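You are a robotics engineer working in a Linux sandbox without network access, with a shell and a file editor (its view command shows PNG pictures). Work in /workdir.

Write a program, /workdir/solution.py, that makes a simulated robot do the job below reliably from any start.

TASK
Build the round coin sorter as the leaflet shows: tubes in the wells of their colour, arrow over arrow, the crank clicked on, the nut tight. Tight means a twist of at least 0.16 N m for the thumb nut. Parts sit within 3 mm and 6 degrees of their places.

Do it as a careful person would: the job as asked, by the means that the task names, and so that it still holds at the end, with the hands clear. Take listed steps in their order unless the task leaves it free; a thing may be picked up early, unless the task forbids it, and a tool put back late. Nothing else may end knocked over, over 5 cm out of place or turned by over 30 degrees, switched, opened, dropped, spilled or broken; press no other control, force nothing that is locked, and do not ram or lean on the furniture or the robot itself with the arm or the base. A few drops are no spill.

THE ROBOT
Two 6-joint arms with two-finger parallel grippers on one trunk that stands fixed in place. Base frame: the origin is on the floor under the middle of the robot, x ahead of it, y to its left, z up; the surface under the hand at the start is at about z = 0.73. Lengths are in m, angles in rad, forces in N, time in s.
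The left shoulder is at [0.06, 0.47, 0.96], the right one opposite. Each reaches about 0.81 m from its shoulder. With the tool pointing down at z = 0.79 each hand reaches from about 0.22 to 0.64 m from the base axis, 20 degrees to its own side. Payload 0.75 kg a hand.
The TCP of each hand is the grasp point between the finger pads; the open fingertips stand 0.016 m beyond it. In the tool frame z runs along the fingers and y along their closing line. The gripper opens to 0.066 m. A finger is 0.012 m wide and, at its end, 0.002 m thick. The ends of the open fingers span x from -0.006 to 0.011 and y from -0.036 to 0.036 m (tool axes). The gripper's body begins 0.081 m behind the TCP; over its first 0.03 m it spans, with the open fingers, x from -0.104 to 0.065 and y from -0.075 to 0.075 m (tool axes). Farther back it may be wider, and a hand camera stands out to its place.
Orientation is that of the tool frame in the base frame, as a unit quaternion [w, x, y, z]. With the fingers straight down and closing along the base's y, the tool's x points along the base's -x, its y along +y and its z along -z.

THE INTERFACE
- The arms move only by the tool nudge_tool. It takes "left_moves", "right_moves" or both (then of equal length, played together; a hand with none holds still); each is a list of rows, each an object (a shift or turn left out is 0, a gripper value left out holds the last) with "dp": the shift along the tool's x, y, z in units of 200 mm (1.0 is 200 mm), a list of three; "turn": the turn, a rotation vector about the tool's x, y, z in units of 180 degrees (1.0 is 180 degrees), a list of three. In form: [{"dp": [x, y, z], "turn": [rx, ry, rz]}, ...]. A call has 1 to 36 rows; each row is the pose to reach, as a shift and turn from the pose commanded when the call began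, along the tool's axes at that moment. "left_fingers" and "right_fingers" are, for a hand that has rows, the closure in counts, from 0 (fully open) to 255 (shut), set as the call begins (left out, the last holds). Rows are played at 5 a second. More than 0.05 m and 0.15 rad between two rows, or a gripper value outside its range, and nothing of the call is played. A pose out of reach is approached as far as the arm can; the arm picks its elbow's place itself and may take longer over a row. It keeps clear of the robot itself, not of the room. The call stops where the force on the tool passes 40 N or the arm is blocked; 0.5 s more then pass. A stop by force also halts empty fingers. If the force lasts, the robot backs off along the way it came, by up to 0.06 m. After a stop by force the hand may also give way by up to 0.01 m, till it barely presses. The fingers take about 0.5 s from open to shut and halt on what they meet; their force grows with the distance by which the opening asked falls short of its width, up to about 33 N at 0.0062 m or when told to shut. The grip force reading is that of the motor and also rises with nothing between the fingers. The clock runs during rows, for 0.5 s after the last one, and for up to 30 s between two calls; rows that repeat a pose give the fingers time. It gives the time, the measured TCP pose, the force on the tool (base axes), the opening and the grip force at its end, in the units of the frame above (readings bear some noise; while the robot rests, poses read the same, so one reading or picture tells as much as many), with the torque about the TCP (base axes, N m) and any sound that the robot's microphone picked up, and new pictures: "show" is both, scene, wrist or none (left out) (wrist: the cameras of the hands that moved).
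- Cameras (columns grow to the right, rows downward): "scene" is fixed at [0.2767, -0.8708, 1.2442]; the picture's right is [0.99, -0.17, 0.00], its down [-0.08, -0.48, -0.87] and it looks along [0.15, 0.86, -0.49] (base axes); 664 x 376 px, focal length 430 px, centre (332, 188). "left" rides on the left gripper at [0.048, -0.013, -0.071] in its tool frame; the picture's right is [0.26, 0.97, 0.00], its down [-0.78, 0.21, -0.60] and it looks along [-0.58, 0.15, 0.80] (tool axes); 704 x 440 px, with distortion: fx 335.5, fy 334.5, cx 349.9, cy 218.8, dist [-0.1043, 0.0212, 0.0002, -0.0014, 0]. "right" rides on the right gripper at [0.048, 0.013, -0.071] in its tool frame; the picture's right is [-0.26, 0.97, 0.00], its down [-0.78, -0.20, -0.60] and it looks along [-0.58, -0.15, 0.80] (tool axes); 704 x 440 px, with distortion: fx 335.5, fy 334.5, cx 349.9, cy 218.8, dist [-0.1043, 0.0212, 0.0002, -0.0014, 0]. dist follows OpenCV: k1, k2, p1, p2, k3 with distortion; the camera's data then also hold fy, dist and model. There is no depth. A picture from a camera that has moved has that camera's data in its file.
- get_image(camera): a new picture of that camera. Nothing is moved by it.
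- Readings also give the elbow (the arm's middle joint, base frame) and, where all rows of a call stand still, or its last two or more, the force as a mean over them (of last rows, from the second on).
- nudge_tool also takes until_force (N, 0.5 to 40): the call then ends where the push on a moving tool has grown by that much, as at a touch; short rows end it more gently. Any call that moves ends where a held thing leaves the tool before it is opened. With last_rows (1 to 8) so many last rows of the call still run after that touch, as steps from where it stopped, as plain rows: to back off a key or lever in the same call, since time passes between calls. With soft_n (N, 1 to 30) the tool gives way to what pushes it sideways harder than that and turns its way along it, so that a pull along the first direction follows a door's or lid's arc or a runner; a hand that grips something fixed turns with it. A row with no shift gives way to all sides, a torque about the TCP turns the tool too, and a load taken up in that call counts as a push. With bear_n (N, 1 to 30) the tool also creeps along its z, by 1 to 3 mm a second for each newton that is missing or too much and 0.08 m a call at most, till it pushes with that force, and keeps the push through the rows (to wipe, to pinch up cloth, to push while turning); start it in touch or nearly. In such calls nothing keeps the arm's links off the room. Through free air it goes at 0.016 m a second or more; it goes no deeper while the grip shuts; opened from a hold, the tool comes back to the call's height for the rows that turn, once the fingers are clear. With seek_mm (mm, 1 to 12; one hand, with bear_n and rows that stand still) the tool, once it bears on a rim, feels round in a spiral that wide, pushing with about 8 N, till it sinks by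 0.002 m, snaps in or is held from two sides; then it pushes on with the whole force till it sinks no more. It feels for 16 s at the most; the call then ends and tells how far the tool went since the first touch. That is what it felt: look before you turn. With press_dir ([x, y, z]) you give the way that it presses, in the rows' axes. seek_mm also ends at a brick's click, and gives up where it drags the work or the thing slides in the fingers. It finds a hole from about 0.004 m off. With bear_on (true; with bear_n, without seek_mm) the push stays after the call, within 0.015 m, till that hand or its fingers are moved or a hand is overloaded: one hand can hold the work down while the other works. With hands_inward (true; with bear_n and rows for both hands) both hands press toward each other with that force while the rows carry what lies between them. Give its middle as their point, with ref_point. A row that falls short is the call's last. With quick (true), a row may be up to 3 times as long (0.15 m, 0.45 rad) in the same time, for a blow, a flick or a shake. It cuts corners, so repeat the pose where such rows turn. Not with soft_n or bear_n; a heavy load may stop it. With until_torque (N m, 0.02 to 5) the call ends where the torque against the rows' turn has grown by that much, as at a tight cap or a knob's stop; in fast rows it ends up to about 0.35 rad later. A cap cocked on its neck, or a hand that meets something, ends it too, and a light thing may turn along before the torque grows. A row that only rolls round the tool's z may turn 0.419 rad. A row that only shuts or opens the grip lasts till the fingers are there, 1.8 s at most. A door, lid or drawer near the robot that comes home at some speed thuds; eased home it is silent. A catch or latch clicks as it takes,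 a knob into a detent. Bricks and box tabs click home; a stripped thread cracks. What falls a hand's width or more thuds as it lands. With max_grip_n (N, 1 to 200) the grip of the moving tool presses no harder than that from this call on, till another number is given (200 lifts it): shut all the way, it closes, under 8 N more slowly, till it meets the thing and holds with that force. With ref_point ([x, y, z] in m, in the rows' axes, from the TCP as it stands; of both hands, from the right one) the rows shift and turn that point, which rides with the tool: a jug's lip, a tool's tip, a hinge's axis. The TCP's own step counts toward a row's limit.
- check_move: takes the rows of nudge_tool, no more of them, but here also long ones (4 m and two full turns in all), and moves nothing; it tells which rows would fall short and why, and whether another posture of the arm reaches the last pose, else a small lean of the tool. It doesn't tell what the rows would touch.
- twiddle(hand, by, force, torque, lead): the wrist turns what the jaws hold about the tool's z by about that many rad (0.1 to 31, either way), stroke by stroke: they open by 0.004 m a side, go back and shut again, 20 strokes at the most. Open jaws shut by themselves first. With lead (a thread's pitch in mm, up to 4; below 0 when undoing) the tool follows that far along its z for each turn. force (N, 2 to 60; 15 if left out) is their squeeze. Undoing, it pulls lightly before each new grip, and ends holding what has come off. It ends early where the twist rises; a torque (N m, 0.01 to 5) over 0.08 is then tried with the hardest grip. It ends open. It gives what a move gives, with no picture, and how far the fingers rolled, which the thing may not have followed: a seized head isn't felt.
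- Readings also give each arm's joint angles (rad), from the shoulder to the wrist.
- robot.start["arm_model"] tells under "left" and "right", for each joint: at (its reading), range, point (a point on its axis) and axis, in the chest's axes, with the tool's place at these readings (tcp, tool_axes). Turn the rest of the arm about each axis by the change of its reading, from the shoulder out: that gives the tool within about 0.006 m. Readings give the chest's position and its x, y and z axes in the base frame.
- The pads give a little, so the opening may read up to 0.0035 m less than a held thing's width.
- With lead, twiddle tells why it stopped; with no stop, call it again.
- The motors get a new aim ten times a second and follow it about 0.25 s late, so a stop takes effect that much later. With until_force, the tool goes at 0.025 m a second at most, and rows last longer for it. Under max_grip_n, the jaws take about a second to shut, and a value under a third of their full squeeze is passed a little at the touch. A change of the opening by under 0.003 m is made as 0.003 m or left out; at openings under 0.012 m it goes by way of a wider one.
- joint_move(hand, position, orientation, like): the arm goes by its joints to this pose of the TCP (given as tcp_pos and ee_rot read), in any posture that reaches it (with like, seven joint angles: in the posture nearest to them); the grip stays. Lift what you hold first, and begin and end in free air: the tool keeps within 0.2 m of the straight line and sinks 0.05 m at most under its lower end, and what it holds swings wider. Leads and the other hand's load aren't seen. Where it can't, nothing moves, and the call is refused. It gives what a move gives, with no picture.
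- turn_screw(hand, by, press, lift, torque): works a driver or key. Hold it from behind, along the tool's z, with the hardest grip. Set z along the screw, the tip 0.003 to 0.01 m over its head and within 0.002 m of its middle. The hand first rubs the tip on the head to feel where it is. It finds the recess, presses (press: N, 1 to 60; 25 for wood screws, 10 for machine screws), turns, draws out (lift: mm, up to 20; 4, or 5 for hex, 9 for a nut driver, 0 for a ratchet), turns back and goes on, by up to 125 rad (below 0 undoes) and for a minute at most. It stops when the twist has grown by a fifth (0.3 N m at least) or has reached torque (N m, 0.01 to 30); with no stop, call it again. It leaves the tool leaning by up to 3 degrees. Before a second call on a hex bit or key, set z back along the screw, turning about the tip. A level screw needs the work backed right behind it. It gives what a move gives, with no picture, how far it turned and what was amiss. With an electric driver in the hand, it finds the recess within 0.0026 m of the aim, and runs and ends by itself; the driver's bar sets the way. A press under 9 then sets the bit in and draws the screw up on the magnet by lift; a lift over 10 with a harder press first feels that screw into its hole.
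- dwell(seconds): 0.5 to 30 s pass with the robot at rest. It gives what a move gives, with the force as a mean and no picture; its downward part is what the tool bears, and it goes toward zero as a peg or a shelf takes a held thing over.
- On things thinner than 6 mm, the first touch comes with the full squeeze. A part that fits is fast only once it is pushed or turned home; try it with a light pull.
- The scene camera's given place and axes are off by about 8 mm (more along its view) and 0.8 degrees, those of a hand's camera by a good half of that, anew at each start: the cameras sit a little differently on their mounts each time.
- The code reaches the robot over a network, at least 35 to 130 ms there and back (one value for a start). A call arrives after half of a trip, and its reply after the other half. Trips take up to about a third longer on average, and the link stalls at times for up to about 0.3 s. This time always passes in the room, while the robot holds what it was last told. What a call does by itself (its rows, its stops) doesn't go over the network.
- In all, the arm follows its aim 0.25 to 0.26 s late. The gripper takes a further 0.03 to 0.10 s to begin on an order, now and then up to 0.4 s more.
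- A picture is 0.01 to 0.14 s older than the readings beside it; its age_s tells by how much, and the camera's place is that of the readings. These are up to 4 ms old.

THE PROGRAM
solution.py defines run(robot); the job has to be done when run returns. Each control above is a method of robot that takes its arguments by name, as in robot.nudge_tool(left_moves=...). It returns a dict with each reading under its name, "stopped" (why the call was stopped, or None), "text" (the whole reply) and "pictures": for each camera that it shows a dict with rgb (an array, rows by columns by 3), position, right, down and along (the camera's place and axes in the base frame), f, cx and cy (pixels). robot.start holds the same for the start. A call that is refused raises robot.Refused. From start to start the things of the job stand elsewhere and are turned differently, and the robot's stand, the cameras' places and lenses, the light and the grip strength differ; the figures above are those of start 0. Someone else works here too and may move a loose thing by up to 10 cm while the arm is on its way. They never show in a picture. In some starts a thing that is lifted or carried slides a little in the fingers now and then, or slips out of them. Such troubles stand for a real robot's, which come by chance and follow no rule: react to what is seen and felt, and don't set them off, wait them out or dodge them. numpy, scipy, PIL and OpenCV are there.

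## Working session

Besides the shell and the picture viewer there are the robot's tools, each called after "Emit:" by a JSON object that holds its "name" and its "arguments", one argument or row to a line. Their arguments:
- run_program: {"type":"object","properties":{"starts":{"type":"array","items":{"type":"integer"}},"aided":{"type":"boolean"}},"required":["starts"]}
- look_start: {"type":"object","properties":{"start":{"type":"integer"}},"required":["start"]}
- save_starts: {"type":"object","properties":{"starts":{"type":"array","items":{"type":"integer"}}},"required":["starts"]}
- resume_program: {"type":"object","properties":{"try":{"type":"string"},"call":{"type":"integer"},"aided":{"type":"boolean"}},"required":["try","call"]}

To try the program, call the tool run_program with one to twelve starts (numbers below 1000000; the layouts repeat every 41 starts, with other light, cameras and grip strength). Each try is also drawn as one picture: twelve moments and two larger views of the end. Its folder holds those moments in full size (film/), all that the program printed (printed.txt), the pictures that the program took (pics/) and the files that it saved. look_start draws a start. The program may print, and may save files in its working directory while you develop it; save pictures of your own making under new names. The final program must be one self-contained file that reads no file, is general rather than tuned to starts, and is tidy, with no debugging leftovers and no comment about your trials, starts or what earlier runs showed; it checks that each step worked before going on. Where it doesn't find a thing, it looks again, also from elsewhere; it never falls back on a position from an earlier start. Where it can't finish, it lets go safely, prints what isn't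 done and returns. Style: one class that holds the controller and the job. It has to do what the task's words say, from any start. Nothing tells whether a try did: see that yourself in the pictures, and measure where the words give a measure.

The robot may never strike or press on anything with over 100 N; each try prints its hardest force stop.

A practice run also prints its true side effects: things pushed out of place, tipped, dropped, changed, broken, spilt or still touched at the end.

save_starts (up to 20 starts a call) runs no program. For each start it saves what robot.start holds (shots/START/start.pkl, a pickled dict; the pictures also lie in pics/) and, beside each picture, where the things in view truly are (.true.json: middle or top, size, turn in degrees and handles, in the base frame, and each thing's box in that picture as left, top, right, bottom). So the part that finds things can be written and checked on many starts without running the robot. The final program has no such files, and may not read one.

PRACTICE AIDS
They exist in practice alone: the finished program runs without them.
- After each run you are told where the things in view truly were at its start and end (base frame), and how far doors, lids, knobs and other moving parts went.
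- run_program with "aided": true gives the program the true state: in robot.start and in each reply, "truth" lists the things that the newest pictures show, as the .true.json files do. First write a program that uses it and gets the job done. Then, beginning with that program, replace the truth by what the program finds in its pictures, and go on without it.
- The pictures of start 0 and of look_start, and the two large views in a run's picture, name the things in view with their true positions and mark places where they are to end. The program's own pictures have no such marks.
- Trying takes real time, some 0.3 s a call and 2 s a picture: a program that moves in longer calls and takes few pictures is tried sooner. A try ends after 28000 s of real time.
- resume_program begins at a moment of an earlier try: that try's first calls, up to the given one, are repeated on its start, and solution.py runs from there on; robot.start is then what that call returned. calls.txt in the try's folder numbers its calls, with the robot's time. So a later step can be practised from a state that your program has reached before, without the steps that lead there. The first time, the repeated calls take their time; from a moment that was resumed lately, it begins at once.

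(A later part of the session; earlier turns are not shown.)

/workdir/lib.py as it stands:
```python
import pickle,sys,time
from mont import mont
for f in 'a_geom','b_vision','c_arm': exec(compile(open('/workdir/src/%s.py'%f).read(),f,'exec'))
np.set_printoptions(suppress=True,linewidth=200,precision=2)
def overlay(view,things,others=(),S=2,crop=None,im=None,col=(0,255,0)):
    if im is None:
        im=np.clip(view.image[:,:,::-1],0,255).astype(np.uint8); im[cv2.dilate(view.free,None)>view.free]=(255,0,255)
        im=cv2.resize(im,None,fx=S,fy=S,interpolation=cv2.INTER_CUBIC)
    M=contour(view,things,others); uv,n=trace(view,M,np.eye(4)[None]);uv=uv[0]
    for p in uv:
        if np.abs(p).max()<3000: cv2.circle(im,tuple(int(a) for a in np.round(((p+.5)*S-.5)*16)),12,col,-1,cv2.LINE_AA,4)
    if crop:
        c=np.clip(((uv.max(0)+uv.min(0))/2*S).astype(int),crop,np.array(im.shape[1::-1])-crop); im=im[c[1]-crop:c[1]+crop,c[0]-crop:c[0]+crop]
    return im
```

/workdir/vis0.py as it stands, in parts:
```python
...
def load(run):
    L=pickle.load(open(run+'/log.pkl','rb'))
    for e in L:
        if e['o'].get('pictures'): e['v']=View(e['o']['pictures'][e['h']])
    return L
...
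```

```bash
cd /workdir; python3 - <<'E'
import json
d=json.load(open('shots/0/'+[f for f in __import__('os').listdir('shots/0') if 'true' in f][0])) if any('true' in f for f in __import__('os').listdir('shots/0')) else None
print(__import__('os').listdir('shots/0'), __import__('os').listdir('shots/0/pics'))
E
cat shots/0/pics/000_scene.true.json | head -c 5000
```

```text
['start.pkl', 'pics'] ['000_scene.png', '000_left.json', '000_left.png', '000_scene.json', '000_scene.true.json', '000_right.true.json', '000_right.png', '000_left.true.json', '000_right.json']
{"time_s": 0.0, "things": [{"name": "round coin sorter base", "centre": [0.474, -0.06, 0.741], "size": [0.18, 0.185, 0.022], "yaw": -90.0, "tilt": 0, "foot_top_z": [0.73, 0.752], "box": [304, 176, 398, 230]}, {"name": "five pence tube", "centre": [0.4, 0.278, 0.771], "size": [0.024, 0.024, 0.075], "yaw": -90.0, "tilt": 0, "foot_top_z": [0.734, 0.809], "box": [294, 120, 303, 130]}, {"name": "one penny tube", "centre": [0.32, 0.344, 0.771], "size": [0.027, 0.027, 0.075], "yaw": -90.0, "tilt": 0, "foot_top_z": [0.734, 0.809], "box": [264, 114, 274, 122]}, {"name": "twenty pence tube", "centre": [0.4, 0.146, 0.771], "size": [0.028, 0.028, 0.075], "yaw": -90.0, "tilt": 0, "foot_top_z": [0.734, 0.809], "box": [299, 137, 310, 168]}, {"name": "one pound tube", "centre": [0.32, 0.212, 0.771], "size": [0.03, 0.03, 0.075], "yaw": -90.0, "tilt": 0, "foot_top_z": [0.734, 0.809], "box": [266, 130, 277, 141]}, {"name": "ten pence tube", "centre": [0.4, 0.344, 0.771], "size": [0.031, 0.031, 0.075], "yaw": -90.0, "tilt": 0, "foot_top_z": [0.734, 0.809], "box": [291, 112, 301, 139]}, {"name": "two pence tube", "centre": [0.32, 0.278, 0.771], "size": [0.032, 0.032, 0.075], "yaw": -90.0, "tilt": 0, "foot_top_z": [0.734, 0.809], "box":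 [264, 121, 276, 140]}, {"name": "fifty pence tube", "centre": [0.32, 0.146, 0.771], "size": [0.034, 0.034, 0.075], "yaw": -90.0, "tilt": 0, "foot_top_z": [0.734, 0.809], "box": [266, 139, 281, 170]}, {"name": "two pound tube", "centre": [0.4, 0.212, 0.771], "size": [0.035, 0.035, 0.075], "yaw": -90.0, "tilt": 0, "foot_top_z": [0.734, 0.809], "box": [295, 128, 308, 157]}, {"name": "pillar", "centre": [0.505, 0.2, 0.78], "size": [0.014, 0.014, 0.092], "yaw": -90.0, "tilt": 0, "foot_top_z": [0.734, 0.826], "box": [337, 124, 343, 151]}, {"name": "pillar", "centre": [0.57, 0.2, 0.78], "size": [0.014, 0.014, 0.092], "yaw": -90.0, "tilt": 0, "foot_top_z": [0.734, 0.826], "box": [360, 122, 366, 150]}, {"name": "pillar", "centre": [0.505, 0.14, 0.78], "size": [0.014, 0.014, 0.092], "yaw": -90.0, "tilt": 0, "foot_top_z": [0.734, 0.826], "box": [341, 132, 347, 161]}, {"name": "pillar", "centre": [0.57, 0.14, 0.78], "size": [0.014, 0.014, 0.092], "yaw": -90.0, "tilt": 0, "foot_top_z": [0.734, 0.826], "box": [365, 130, 372, 159]}, {"name": "gauge plate", "centre": [0.508, -0.288, 0.766], "size": [0.149, 0.165, 0.065], "yaw": -90.0, "tilt": 0, "foot_top_z": [0.734, 0.799], "box": [347, 236, 448, 297]}, {"name": "hopper ring", "centre": [0.334, -0.39, 0.746], "size": [0.147, 0.147, 0.024], "yaw": -90.0, "tilt": 0, "foot_top_z": [0.734, 0.758], "box": [255, 276, 358, 363]}, {"name": "coin wheel", "centre": [0.54, 0.307, 0.747], "size": [0.129, 0.132, 0.026], "yaw": -90.0, "tilt": 0, "foot_top_z": [0.734, 0.76], "box": [322, 130, 366, 148]}]}
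```

View /workdir/start0/pics/000_scene.png

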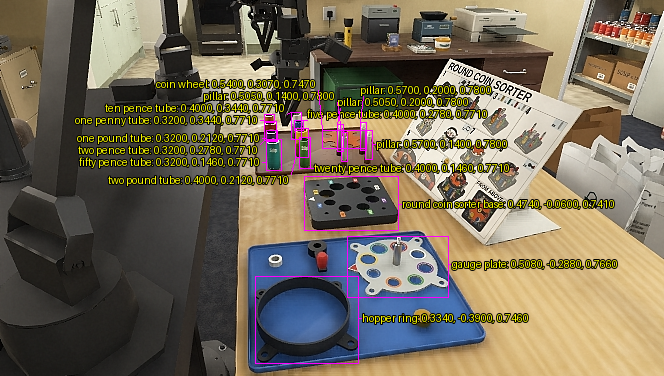

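View /workdir/runs/006_start0/film.png

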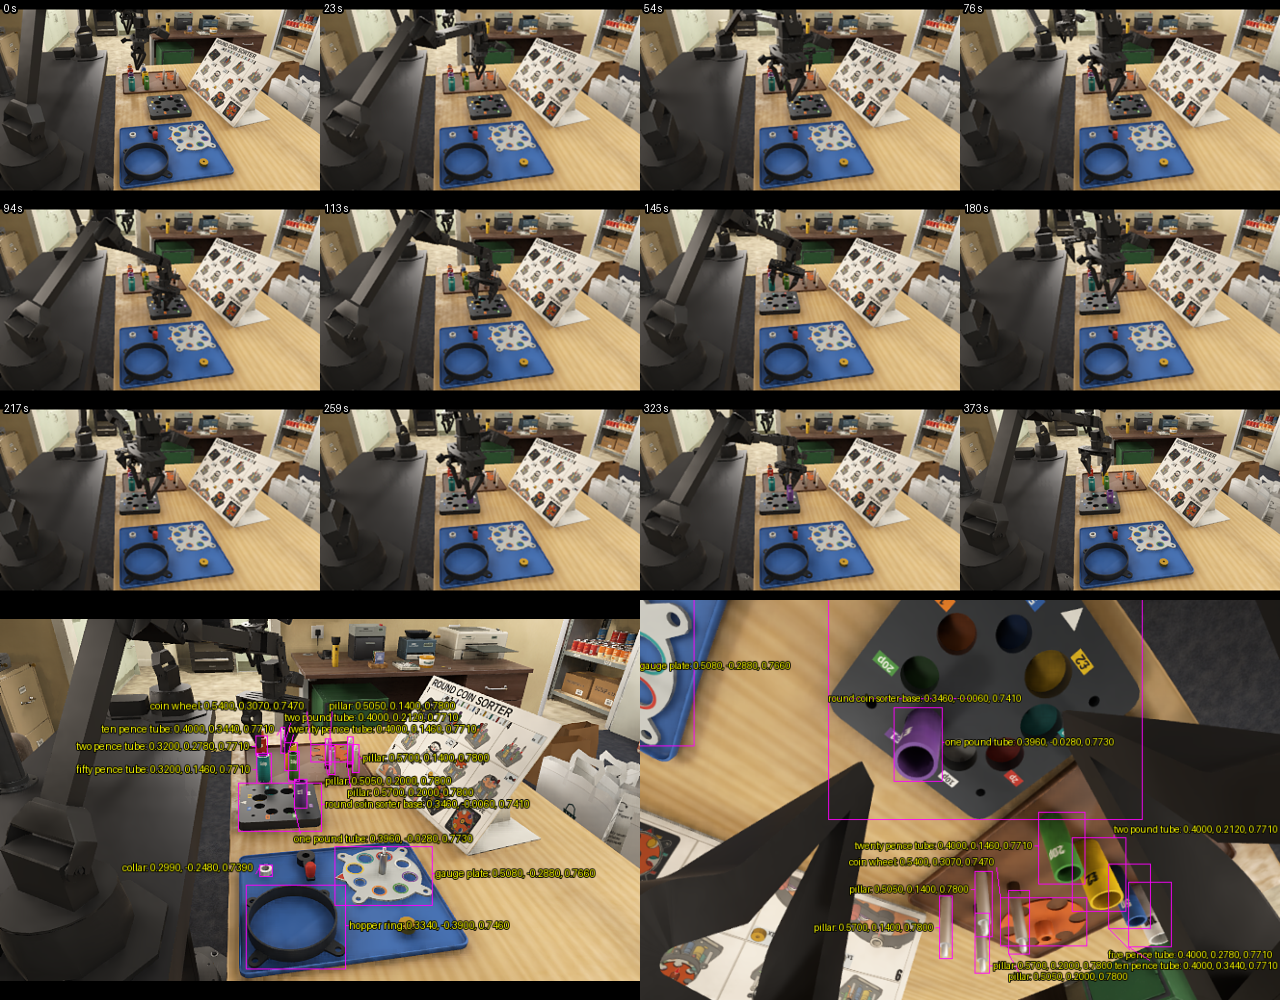

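```bash
cd /workdir && cat t2.py t3.py; tail -32 runs/007_start0/solution.py | cut -c1-200; echo ------; tail -32 runs/008_start0/solution.py | cut -c1-200; ls runs/007_start0 runs/008_start0; head -c 1500 runs/006_start0/calls.txt
```

```text
from lib import *
D=pickle.load(open(sys.argv[1]+'/fr.pkl','rb'))
q0=D[0]['q'];W=1500;H=190
im=np.full((6*H,W,3),255,np.uint8)
for j in range(6):
    qc=np.array([d['qc'][j] for d in D])-q0[j];q=np.array([d['q'][j] for d in D])-q0[j];ja=np.array([d['ja'][j] for d in D])-q0[j]
    lo=min(qc.min(),q.min());hi=max(qc.max(),q.max())
    P=lambda v:np.c_[np.arange(len(v))*(W-20)/len(v)+10,j*H+H-8-(v-lo)/(hi-lo)*(H-16)].astype(np.int32)
    for g in np.arange(np.ceil(lo*100),hi*100)/100: y=P(np.array([g]))[0,1];cv2.line(im,(0,y),(W,y),(225,225,225))
    cv2.polylines(im,[P(qc)],False,(0,0,255));cv2.polylines(im,[P(q)],False,(255,0,0))
    for p in P(ja): cv2.circle(im,tuple(map(int,p)),2,(0,140,0),-1)
    cv2.line(im,(0,j*H),(W,j*H),(0,0,0))
cv2.imwrite('v/m.png',im)
for d in D:
    if d['tag'][:3] in('dit','hol','dwe','arr'): print(d['tag'],d['t'],(d['qc']-d['q'])*1000,np.array(d['p'])*1000)
from lib import *
D=pickle.load(open(sys.argv[1]+'/fr.pkl','rb'));S=pickle.load(open('shots/0/start.pkl','rb'));a=make_arm('right',S)
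np.set_printoptions(precision=1)
for d in D:
    t=forward(a,d['q'])[1].T@np.r_[d['F'],d['T']]
    print(d['tag'],d['t'],(d['qc']-d['q'])*1000,t[1:3]-t[4],(np.array(d['p'])-forward(a,d['qc'])[0][:3,3])*1000)
        b = Dev.__new__(Dev); vars(b).update(pickle.loads(STATE)); b.robot = Tap(robot); b.robot.n = CALL0; b.note(robot.start)
    else:
        pickle.dump(robot.start, open('start.pkl', 'wb')); b = Dev(Tap(robot))
    try: script(b)
    except Exception: traceback.print_exc(file=__import__('sys').stdout)
    pickle.dump(LOG, open('log.pkl', 'wb')); b.check('end'); print('real %.0f s' % (time.time() - t0))
VERBOSE=0
CALL0=0
STATE=None
def script(b):
    a=b.arms[0]; D=[]
    def rec(tag):
        r=b.reading; D.append(dict(tag=tag,t=r['t'],qc=a.command.copy(),q=a.joints.copy(),ja=np.array(r['right_joint angles'])[JOINTS],F=r['right_contact_force'],T=r['right_wrist_torque'],p=r['right_t
    for x in b.arms: b.relax(x)
    b.park(b.arms[1])
    b.travel(a,frame((.385,-.03,.86),pointing_down(.9,.1)))
    rec('arrive')
    for i in range(5): b.play(a,[a.command]); rec('hold')
    for i in range(3): b.note(b.robot.dwell(seconds=1.5)); rec('dwell')
    st=np.array([.8,3,2,.8,1.2,1])*1e-3
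    for s,n in((1,22),(-1,30),(1,26)):
        for i in range(n): b.play(a,[a.command+s*st]); rec('ramp%+d'%s)
        for i in range(2): b.play(a,[a.command]); rec('hold')
    q=a.joints.copy(); mid=lead(a,q,np.zeros(6)); a.friction*=0; mid=lead(a,q,np.zeros(6)); half=lead(a,q,np.ones(6))-mid
    rng=np.random.default_rng(0)
    for kind in range(3):
      for k in range(7):
        b.play(a,[q+mid+half*2*rng.choice([-1,1],6)]*2); rec('kick')
        amp=[[1.6,-1.4,1.2,-1,.8,-.6,.3,0],[1.4,1.4,-1.25,-1.25,1.1,1.1,-.95,-.95,.8,.8,-.65,-.65,0],[3,-2.8,2.6,-2.3,2,-1.7,1.4,-1.1,.6,0]][kind]
        amp=[x*min(1,.022/.027) if kind==2 else x for x in amp]
        b.play(a,[q+mid+half*x for x in amp]); rec('dither%d'%kind)
    pickle.dump(D,open('fr.pkl','wb'))
------
    def mount(s, name):
        s.check(name); super().mount(name)
def run(robot):
    t0 = time.time()
    if STATE:
        b = Dev.__new__(Dev); vars(b).update(pickle.loads(STATE)); b.robot = Tap(robot); b.robot.n = CALL0; b.note(robot.start)
    else:
        pickle.dump(robot.start, open('start.pkl', 'wb')); b = Dev(Tap(robot))
    try: script(b)
    except Exception: traceback.print_exc(file=__import__('sys').stdout)
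    pickle.dump(LOG, open('log.pkl', 'wb')); b.check('end'); print('real %.0f s' % (time.time() - t0))
VERBOSE=0
CALL0=0
STATE=None
def script(b):
    a=b.arms[0]; D=[]
    def rec(tag):
        r=b.reading; D.append(dict(tag=tag,t=r['t'],qc=a.command.copy(),q=a.joints.copy(),ja=np.array(r['right_joint angles'])[JOINTS],F=r['right_contact_force'],T=r['right_wrist_torque'],p=r['right_t
    def jm(q):
        T=forward(a,q)[0]; b.note(b.robot.joint_move(hand='right',position=T[:3,3].tolist(),orientation=np.roll(Rotation.from_matrix(T[:3,:3]).as_quat(),1).tolist(),like=np.insert(q,2,0).tolist())); a
    for x in b.arms: b.relax(x)
    b.park(b.arms[1])
    b.travel(a,frame((.385,-.03,.89),pointing_down(.9,.1)))
    rec('arrive')
    st=np.array([.8,3,2,.8,1.2,1])*1e-3
    for s,n in((1,16),(-1,22)):
        for i in range(n): jm(a.command+s*st); rec('jm%+d'%s)
    for i in range(22): b.play(a,[a.command+[0,0,0,0,0,.002]]); rec('roll')
    for i in range(16):
        T=forward(a,a.command)[0]; b.play(a,[solve_joints(a,forward,raised(T,-.0015),a.command)]); rec('z')
    for i in range(16): b.play(a,[a.command+[0,0,0,0,.002,0]]); rec('wrist')
    pickle.dump(D,open('fr.pkl','wb'))
runs/007_start0:
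calls.txt
ck_end.pkl
film
film.png
fr.pkl
log.pkl
pics
printed.txt
solution.py
start.pkl

runs/008_start0:
calls.txt
ck_end.pkl
film
film.png
fr.pkl
log.pkl
pics
printed.txt
solution.py
start.pkl
1 1.1 s joint_move
2 1.9 s joint_move
3 5.0 s nudge_tool
4 8.4 s nudge_tool
5 8.6 s get_image
6 13.9 s nudge_tool
7 14.0 s get_image
8 18.0 s nudge_tool
9 18.1 s get_image
10 22.6 s nudge_tool
11 22.7 s get_image
12 26.5 s nudge_tool
13 26.7 s get_image
14 30.4 s nudge_tool
15 30.6 s get_image
16 35.5 s nudge_tool
17 39.8 s nudge_tool
18 40.0 s get_image
19 45.8 s nudge_tool
20 45.9 s get_image
21 50.1 s nudge_tool
22 50.2 s get_image
23 54.5 s nudge_tool
24 54.6 s get_image
25 58.7 s nudge_tool
26 58.8 s get_image
27 63.9 s nudge_tool
28 64.0 s get_image
29 68.0 s nudge_tool
30 68.1 s get_image
31 70.7 s nudge_tool
32 70.8 s get_image
33 73.1 s nudge_tool
34 73.2 s get_image
35 76.3 s nudge_tool
36 76.4 s get_image
37 79.2 s nudge_tool
38 79.3 s get_image
39 82.4 s nudge_tool
40 86.7 s nudge_tool
41 86.8 s get_image
42 88.6 s nudge_tool
43 90.0 s nudge_tool
44 91.3 s nudge_tool
45 92.5 s nudge_tool
46 94.2 s nudge_tool
47 95.5 s nudge_tool
48 96.7 s nudge_tool
49 98.0 s nudge_tool
50 99.2 s nudge_tool
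51 100.9 s nudge_tool
52 102.3 s nudge_tool
53 104.2 s nudge_tool
54 106.4 s nudge_tool
55 106.5 s get_image
56 111.1 s nudge_tool
57 111.2 s get_image
58 112.9 s nudge_tool
59 114.4 s nudge_tool
60 116.0 s nudge_tool
61 117.5 s nudge_tool
62 119.5 s nudge_tool
63 122.6 s nudge_tool
64 125.2 s nudge_tool
65 127.7 s nudge_tool
66 129.6 s nudge_tool
67 130.5 s joint_move
68 131.8 s nudge_tool
69 133.6 s nudge_tool
70 135.9 s nudge_tool
71 136.0 s get_image
72 140.0 s nudge_tool
7
```

```bash
cd /workdir && python3 t2.py runs/007_start0 > /dev/null; cp v/m.png v/m7.png; python3 t3.py runs/008_start0 | cut -c1-150; python3 t2.py runs/008_start0 >/dev/null
```

```text
arrive 8.4 [ -3.2  -6.  -11.9   3.9  -3.6  -3.1] [-2.   1.2] [-3.3 -2.8 -7.2]
jm+1 9.3 [-1.9 -7.8 -7.8 -0.2 -4.1 -0.3] [-2.   0.7] [-2.9 -2.1 -6.8]
jm+1 10.2 [-0.5 -5.7 -5.5  0.7  2.2  1.4] [-1.  -0.2] [-0.9 -1.1 -4.8]
jm+1 11.0 [ 0.5 -4.6 -4.7  0.5  4.7  2.8] [-2.2 -1.6] [-0.1 -0.7 -3.9]
jm+1 11.8 [ 1.1 -4.9 -5.   3.1  6.1  3.1] [-1.8 -1. ] [ 0.7 -1.1 -4.1]
jm+1 12.7 [ 1.3 -5.1 -1.8  2.8  3.1  5.6] [-1.6 -1. ] [ 0.8 -0.9 -3.3]
jm+1 13.5 [ 1.2 -6.4 -6.1 -0.3  3.3  4.2] [-1.5  0.2] [-0.4 -1.6 -5.3]
jm+1 14.4 [ 2.4 -5.3 -5.6 -0.6  1.6  5.9] [-2.1 -1.7] [-0.  -2.  -4.6]
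jm+1 15.2 [ 3.1 -8.7 -7.8 -2.   1.   7.4] [-1.4  1.7] [-0.5 -2.9 -7.1]
jm+1 16.1 [ 3.2 -6.2 -6.7 -1.1  3.5  7.7] [-1.5 -1.5] [ 0.2 -2.3 -5.3]
jm+1 16.9 [ 3.  -5.9 -3.6 -0.2  2.   1.4] [-1.4 -0.7] [ 0.6 -1.9 -4.3]
jm+1 17.8 [ 2.3 -7.4 -1.8  1.4  0.6 -0.2] [-1.9 -0.3] [ 0.6 -1.7 -4.5]
jm+1 18.6 [ 2.1 -8.1 -4.2  0.1  2.   0.4] [-1.4  0.4] [ 0.  -1.9 -5.6]
jm+1 19.4 [ 2.8 -6.  -5.3  0.8  2.7  1.4] [-1.6 -1.4] [ 0.4 -2.2 -4.8]
jm+1 20.3 [ 2.8 -8.1 -5.2  1.4  1.9  1.7] [-1.7  0.7] [ 0.3 -2.6 -5.9]
jm+1 21.1 [ 2.2 -6.8  0.4  3.  -1.5  1. ] [-1.9 -1.3] [ 0.9 -1.7 -3.5]
jm+1 22.0 [ 2.1 -6.7 -3.3  0.9  3.1  2.1] [-1.6  0.3] [ 0.5 -1.6 -4.5]
jm-1 22.8 [  1.2 -11.5  -3.4  -0.1  -2.8   1. ] [-1.9 -0.7] [-1.1 -2.5 -7.1]
jm-1 23.6 [  0.4 -13.1  -5.2  -0.7  -1.1  -0. ] [-1.7  1.3] [-1.7 -2.5 -8.6]
jm-1 24.5 [ -0.7 -16.6  -6.6  -1.5  -2.3  -3.2] [-1.2 -0.7] [ -2.9  -2.8 -10.9]
jm-1 25.3 [ -1.8 -20.2  -7.6   0.5  -3.2  -3.5] [-0.3  0.4] [ -3.5  -3.3 -13.1]
jm-1 26.2 [ -1.8 -23.2  -8.3  -2.   -0.3  -3.1] [ 0.2 -0.7] [ -3.8  -2.9 -14.9]
jm-1 27.0 [ -2.5 -26.4  -5.   -3.6  -3.8  -5.7] [0.4 1.8] [ -4.4  -2.6 -15.8]
jm-1 27.9 [ -0.7 -29.8  -5.9  -4.5  -5.7  -4.1] [0.6 0. ] [ -4.3  -3.8 -17.9]
jm-1 28.7 [ -1.8 -31.2  -9.4  -2.3   2.7   0.9] [ 1.3 -0.6] [ -4.   -3.1 -19.7]
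jm-1 29.6 [ -1.9 -34.9  -7.4  -3.    2.7   0.6] [ 1.7 -1.4] [ -4.   -2.8 -21.2]
jm-1 30.4 [ -2.4 -35.5  -7.4  -1.8   0.6  -0.7] [ 1.5 -1.3] [ -4.3  -3.1 -21.5]
jm-1 31.2 [ -2.9 -37.8 -10.   -1.6   1.1  -1.8] [2.1 2. ] [ -5.   -3.5 -23.6]
jm-1 32.1 [ -3.8 -41.9  -9.3   0.4  -0.9  -3.7] [2.7 0.8] [ -5.3  -3.9 -25.7]
jm-1 32.9 [ -2.5 -45.   -9.1  -0.5  -4.2  -0.8] [3.1 0.7] [ -5.4  -4.8 -27.4]
jm-1 33.8 [ -2.1 -46.5  -5.1  -1.2  -3.9  -0.6] [3.  0.8] [ -4.6  -4.  -27.1]
jm-1 34.6 [ -2.5 -49.8  -5.2  -2.   -6.7  -1.1] [3.5 1.1] [ -5.4  -4.4 -29. ]
jm-1 35.5 [ -2.7 -46.9  -7.6  -2.5  -0.1  -1.6] [ 3.2 -0.2] [ -4.9  -3.4 -28.2]
jm-1 36.3 [ -3.1 -51.1  -4.3  -3.3  -5.4  -2.2] [3.6 1.9] [ -5.5  -3.5 -29.6]
jm-1 37.2 [ -4.5 -51.6  -7.2   4.4  -5.6  -3.7] [3.7 1.8] [ -5.4  -4.5 -30.8]
jm-1 38.0 [ -2.1 -47.3  -9.2  -1.2  -0.6  -0.1] [2.9 1.4] [ -4.6  -3.9 -29.1]
jm-1 38.9 [ -2.9 -51.3  -3.3  -1.   -6.9  -1.3] [3.1 1.8] [ -4.9  -3.6 -29.6]
jm-1 39.7 [ -2.7 -45.1  -5.4   0.3  -0.2  -1. ] [ 3.1 -1.1] [ -3.8  -2.6 -26.8]
jm-1 40.5 [ -3.4 -48.2  -6.6  -0.5  -2.1  -1.9] [3.2 0.6] [ -4.7  -3.  -28.9]
roll 41.5 [ -2.3 -47.4  -3.4  -1.6  -3.4   1.4] [2.3 1.7] [ -4.   -2.7 -27.5]
roll 42.3 [ -2.2 -47.4  -2.4  -1.6  -4.4   3.6] [2.9 0.6] [ -3.9  -2.7 -27.2]
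roll 43.2 [ -2.9 -44.6  -5.1   4.5  -2.7  -1.2] [3.  0.8] [ -3.4  -3.3 -26.5]
roll 44.0 [ -2.8 -44.9  -3.6   4.5  -4.    0.8] [3.1 0.7] [ -3.3  -3.2 -26.2]
roll 44.9 [ -3.  -45.7  -2.6   4.5  -4.3   2.6] [3.  0.8] [ -3.3  -3.  -26.3]
roll 45.7 [ -2.2 -45.   -3.2   2.5  -3.4   5.9] [3.1 0.7] [ -3.2  -3.  -26.1]
roll 46.5 [ -2.2 -44.7  -2.7   2.5  -4.2   7.9] [2.9 1.3] [ -3.2  -3.  -25.8]
roll 47.4 [ -2.  -45.7   0.6   2.5  -6.4  10.2] [2.7 1. ] [ -2.9  -2.8 -25.4]
roll 48.2 [ -1.9 -45.7   1.5   2.5  -7.4  12.4] [2.6 1. ] [ -2.8  -2.8 -25.1]
roll 49.1 [ -1.7 -43.9   0.3   3.2  -8.    0.9] [3.1 0.9] [ -2.8  -3.2 -24.5]
roll 49.9 [ -1.4 -41.5  -3.3   2.3  -4.2   3.4] [2.7 0.8] [ -2.8  -3.2 -24.2]
roll 50.8 [ -1.2 -41.5  -2.5   2.3  -4.9   5.6] [2.9 0.7] [ -2.7  -3.2 -24. ]
roll 51.6 [ -1.4 -41.2  -2.7   2.3  -5.    7.4] [2.2 0.5] [ -2.8  -3.2 -23.9]
roll 52.5 [ -0.9 -40.7  -3.1   0.5  -4.3   7.8] [2.1 0.1] [ -2.8  -3.1 -23.7]
roll 53.3 [ -0.8 -40.2  -3.6   0.6  -4.2   8. ] [ 2.6 -0.3] [ -2.8  -3.2 -23.6]
roll 54.2 [ -0.9 -40.   -3.2   0.9  -4.8   5.4] [ 2.4 -0.5] [ -2.8  -3.2 -23.4]
roll 55.0 [ -1.3 -41.3  -0.7   1.   -6.1   6.9] [ 2.4 -0.4] [ -2.8  -2.8 -23.3]
roll 55.9 [ -1.4 -41.2  -0.5   1.2  -6.4   4.2] [ 2.  -0.5] [ -2.8  -2.8 -23.2]
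roll 56.7 [ -1.3 -40.7  -0.7   1.2  -6.7   6.4] [ 2.7 -0.5] [ -2.8  -2.9 -23. ]
roll 57.6 [ -1.3 -40.7  -0.7   1.2  -6.7   8.4] [ 2.5 -0.8] [ -2.8  -2.9 -23. ]
roll 58.4 [ -1.4 -40.6  -0.5   1.5  -7.    5.7] [ 1.6 -1.4] [ -2.8  -2.9 -22.9]
roll 59.3 [ -1.4 -40.5  -0.3   1.5  -7.3   7.7] [2.4 0.4] [ -2.8  -2.9 -22.8]
z 60.1 [ -1.5 -38.3   1.4   2.5  -9.4   7.4] [ 1.6 -0.7] [ -2.6  -2.9 -21.1]
z 61.0 [ -0.7 -35.4   1.8   0.6  -7.2   9.6] [ 1.3 -1.3] [ -2.1  -2.4 -19.3]
z 61.9 [ -0.2 -33.8  -2.7   0.   -1.6   5.7] [ 1.3 -1.3] [ -2.   -2.5 -19.7]
z 62.7 [ -0.  -33.    0.3  -0.   -5.4   5.9] [ 1.5 -1.3] [ -1.9  -2.5 -18.4]
z 63.5 [ -0.3 -29.5  -3.1   0.2  -1.1   5.5] [ 0.8 -1.4] [ -1.9  -2.3 -17.4]
z 64.4 [ -1.2 -29.   -1.5   2.4  -4.2   1.3] [ 0.7 -1.5] [ -2.1  -2.4 -16.7]
z 65.2 [ -0.7 -28.8   3.2   0.4  -8.1   2.5] [ 0.5 -1.1] [ -1.9  -2.  -15.2]
z 66.1 [ -0.5 -27.7   3.3   0.4  -9.3   2.7] [ 0.3 -1.5] [ -1.9  -2.2 -14.6]
z 67.0 [ -0.8 -27.1   3.7   1.4  -8.5   3. ] [ 0.2 -1.3] [ -1.7  -2.  -14.1]
z 67.8 [ -1.2 -24.9   4.1   2.5  -9.3   2.2] [-0.1 -1.5] [ -1.7  -1.9 -12.8]
z 68.6 [ -0.9 -22.2   3.4   1.6  -8.6   2.8] [-0.5 -1. ] [ -1.6  -1.8 -11.5]
z 69.5 [ -1.  -22.1   5.    0.7  -7.6   3. ] [-1.  -1.7] [ -1.4  -1.2 -10.9]
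z 70.3 [ -0.9 -20.2   3.6   0.7  -8.1   3. ] [-1.2 -0.3] [ -1.6  -1.5 -10.3]
z 71.2 [ -0.5 -18.5   5.1  -0.2  -8.6   3.7] [-1.5 -0.9] [-1.3 -1.2 -8.9]
z 72.1 [ -0.3 -18.6   9.7  -0.3 -13.1   4. ] [-1.5 -1.3] [-1.  -1.  -7.6]
z 72.9 [ -0.8 -17.4   8.3   0.8 -11.2   3.2] [-1.4 -1.7] [-1.  -0.9 -7.3]
wrist 73.8 [ -0.6 -17.3   7.3   0.8  -8.2   3.3] [-1.1 -1.3] [-0.7 -0.7 -7.6]
wrist 74.6 [ -0.6 -17.6   8.   -0.2  -8.4   3.6] [-1.1 -1.4] [-0.8 -0.4 -7.5]
wrist 75.5 [ -0.7 -17.5   0.    0.7  -1.3   3.2] [-1.1 -1.5] [-1.2 -1.1 -9.7]
wrist 76.3 [ -0.6 -17.3  -0.7   0.7   1.3   3.3] [-0.6 -0.9] [-0.9 -0.9 -9.8]
wrist 77.2 [ -1.5 -17.3  -6.    2.5   3.2   1.8] [-0.6 -0.9] [ -1.7  -1.7 -11.4]
wrist 78.1 [ -1.4 -17.1  -6.7   2.5   5.7   2. ] [0.2 0.2] [ -1.5  -1.5 -11.5]
wrist 78.9 [ -1.4 -17.1  -6.7   2.5   7.7   2. ] [0.  0.3] [ -1.2  -1.2 -11.4]
wrist 79.8 [ -0.7 -18.3  -9.9   1.3   7.7   2.2] [0.1 0.3] [ -1.7  -2.  -13. ]
wrist 80.6 [ -0.4 -18.2  -7.7   0.    1.3   2.9] [-0.5  1.7] [ -2.2  -2.5 -12.5]
wrist 81.4 [ -0.4 -18.6  -6.4   0.    2.3   3. ] [-0.6  1.5] [ -1.8  -2.1 -12.2]
wrist 82.3 [ -0.2 -18.7  -5.9  -0.    3.9   3.1] [-0.2  0.7] [ -1.5  -1.8 -12.1]
wrist 83.1 [ -0.6 -19.6  -3.9   0.9   2.2   2.5] [-0.4  1.8] [ -1.4  -1.7 -12. ]
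wrist 84.0 [ -0.5 -20.1  -2.8   0.9   3.5   2.5] [-0.2  0.5] [ -1.1  -1.3 -11.9]
wrist 84.8 [ -0.5 -20.1  -2.8   0.9   5.5   2.5] [-0.5 -1. ] [ -0.9  -0.9 -11.8]
wrist 85.6 [ -0.6 -19.7  -4.1   0.9   8.4   2.5] [-0.4 -1. ] [ -0.7  -0.7 -12. ]
wrist 86.5 [ -0.2 -19.4  -2.3   2.4  -1.6   2.5] [-0.3  2. ] [ -1.2  -2.2 -11.4]
```

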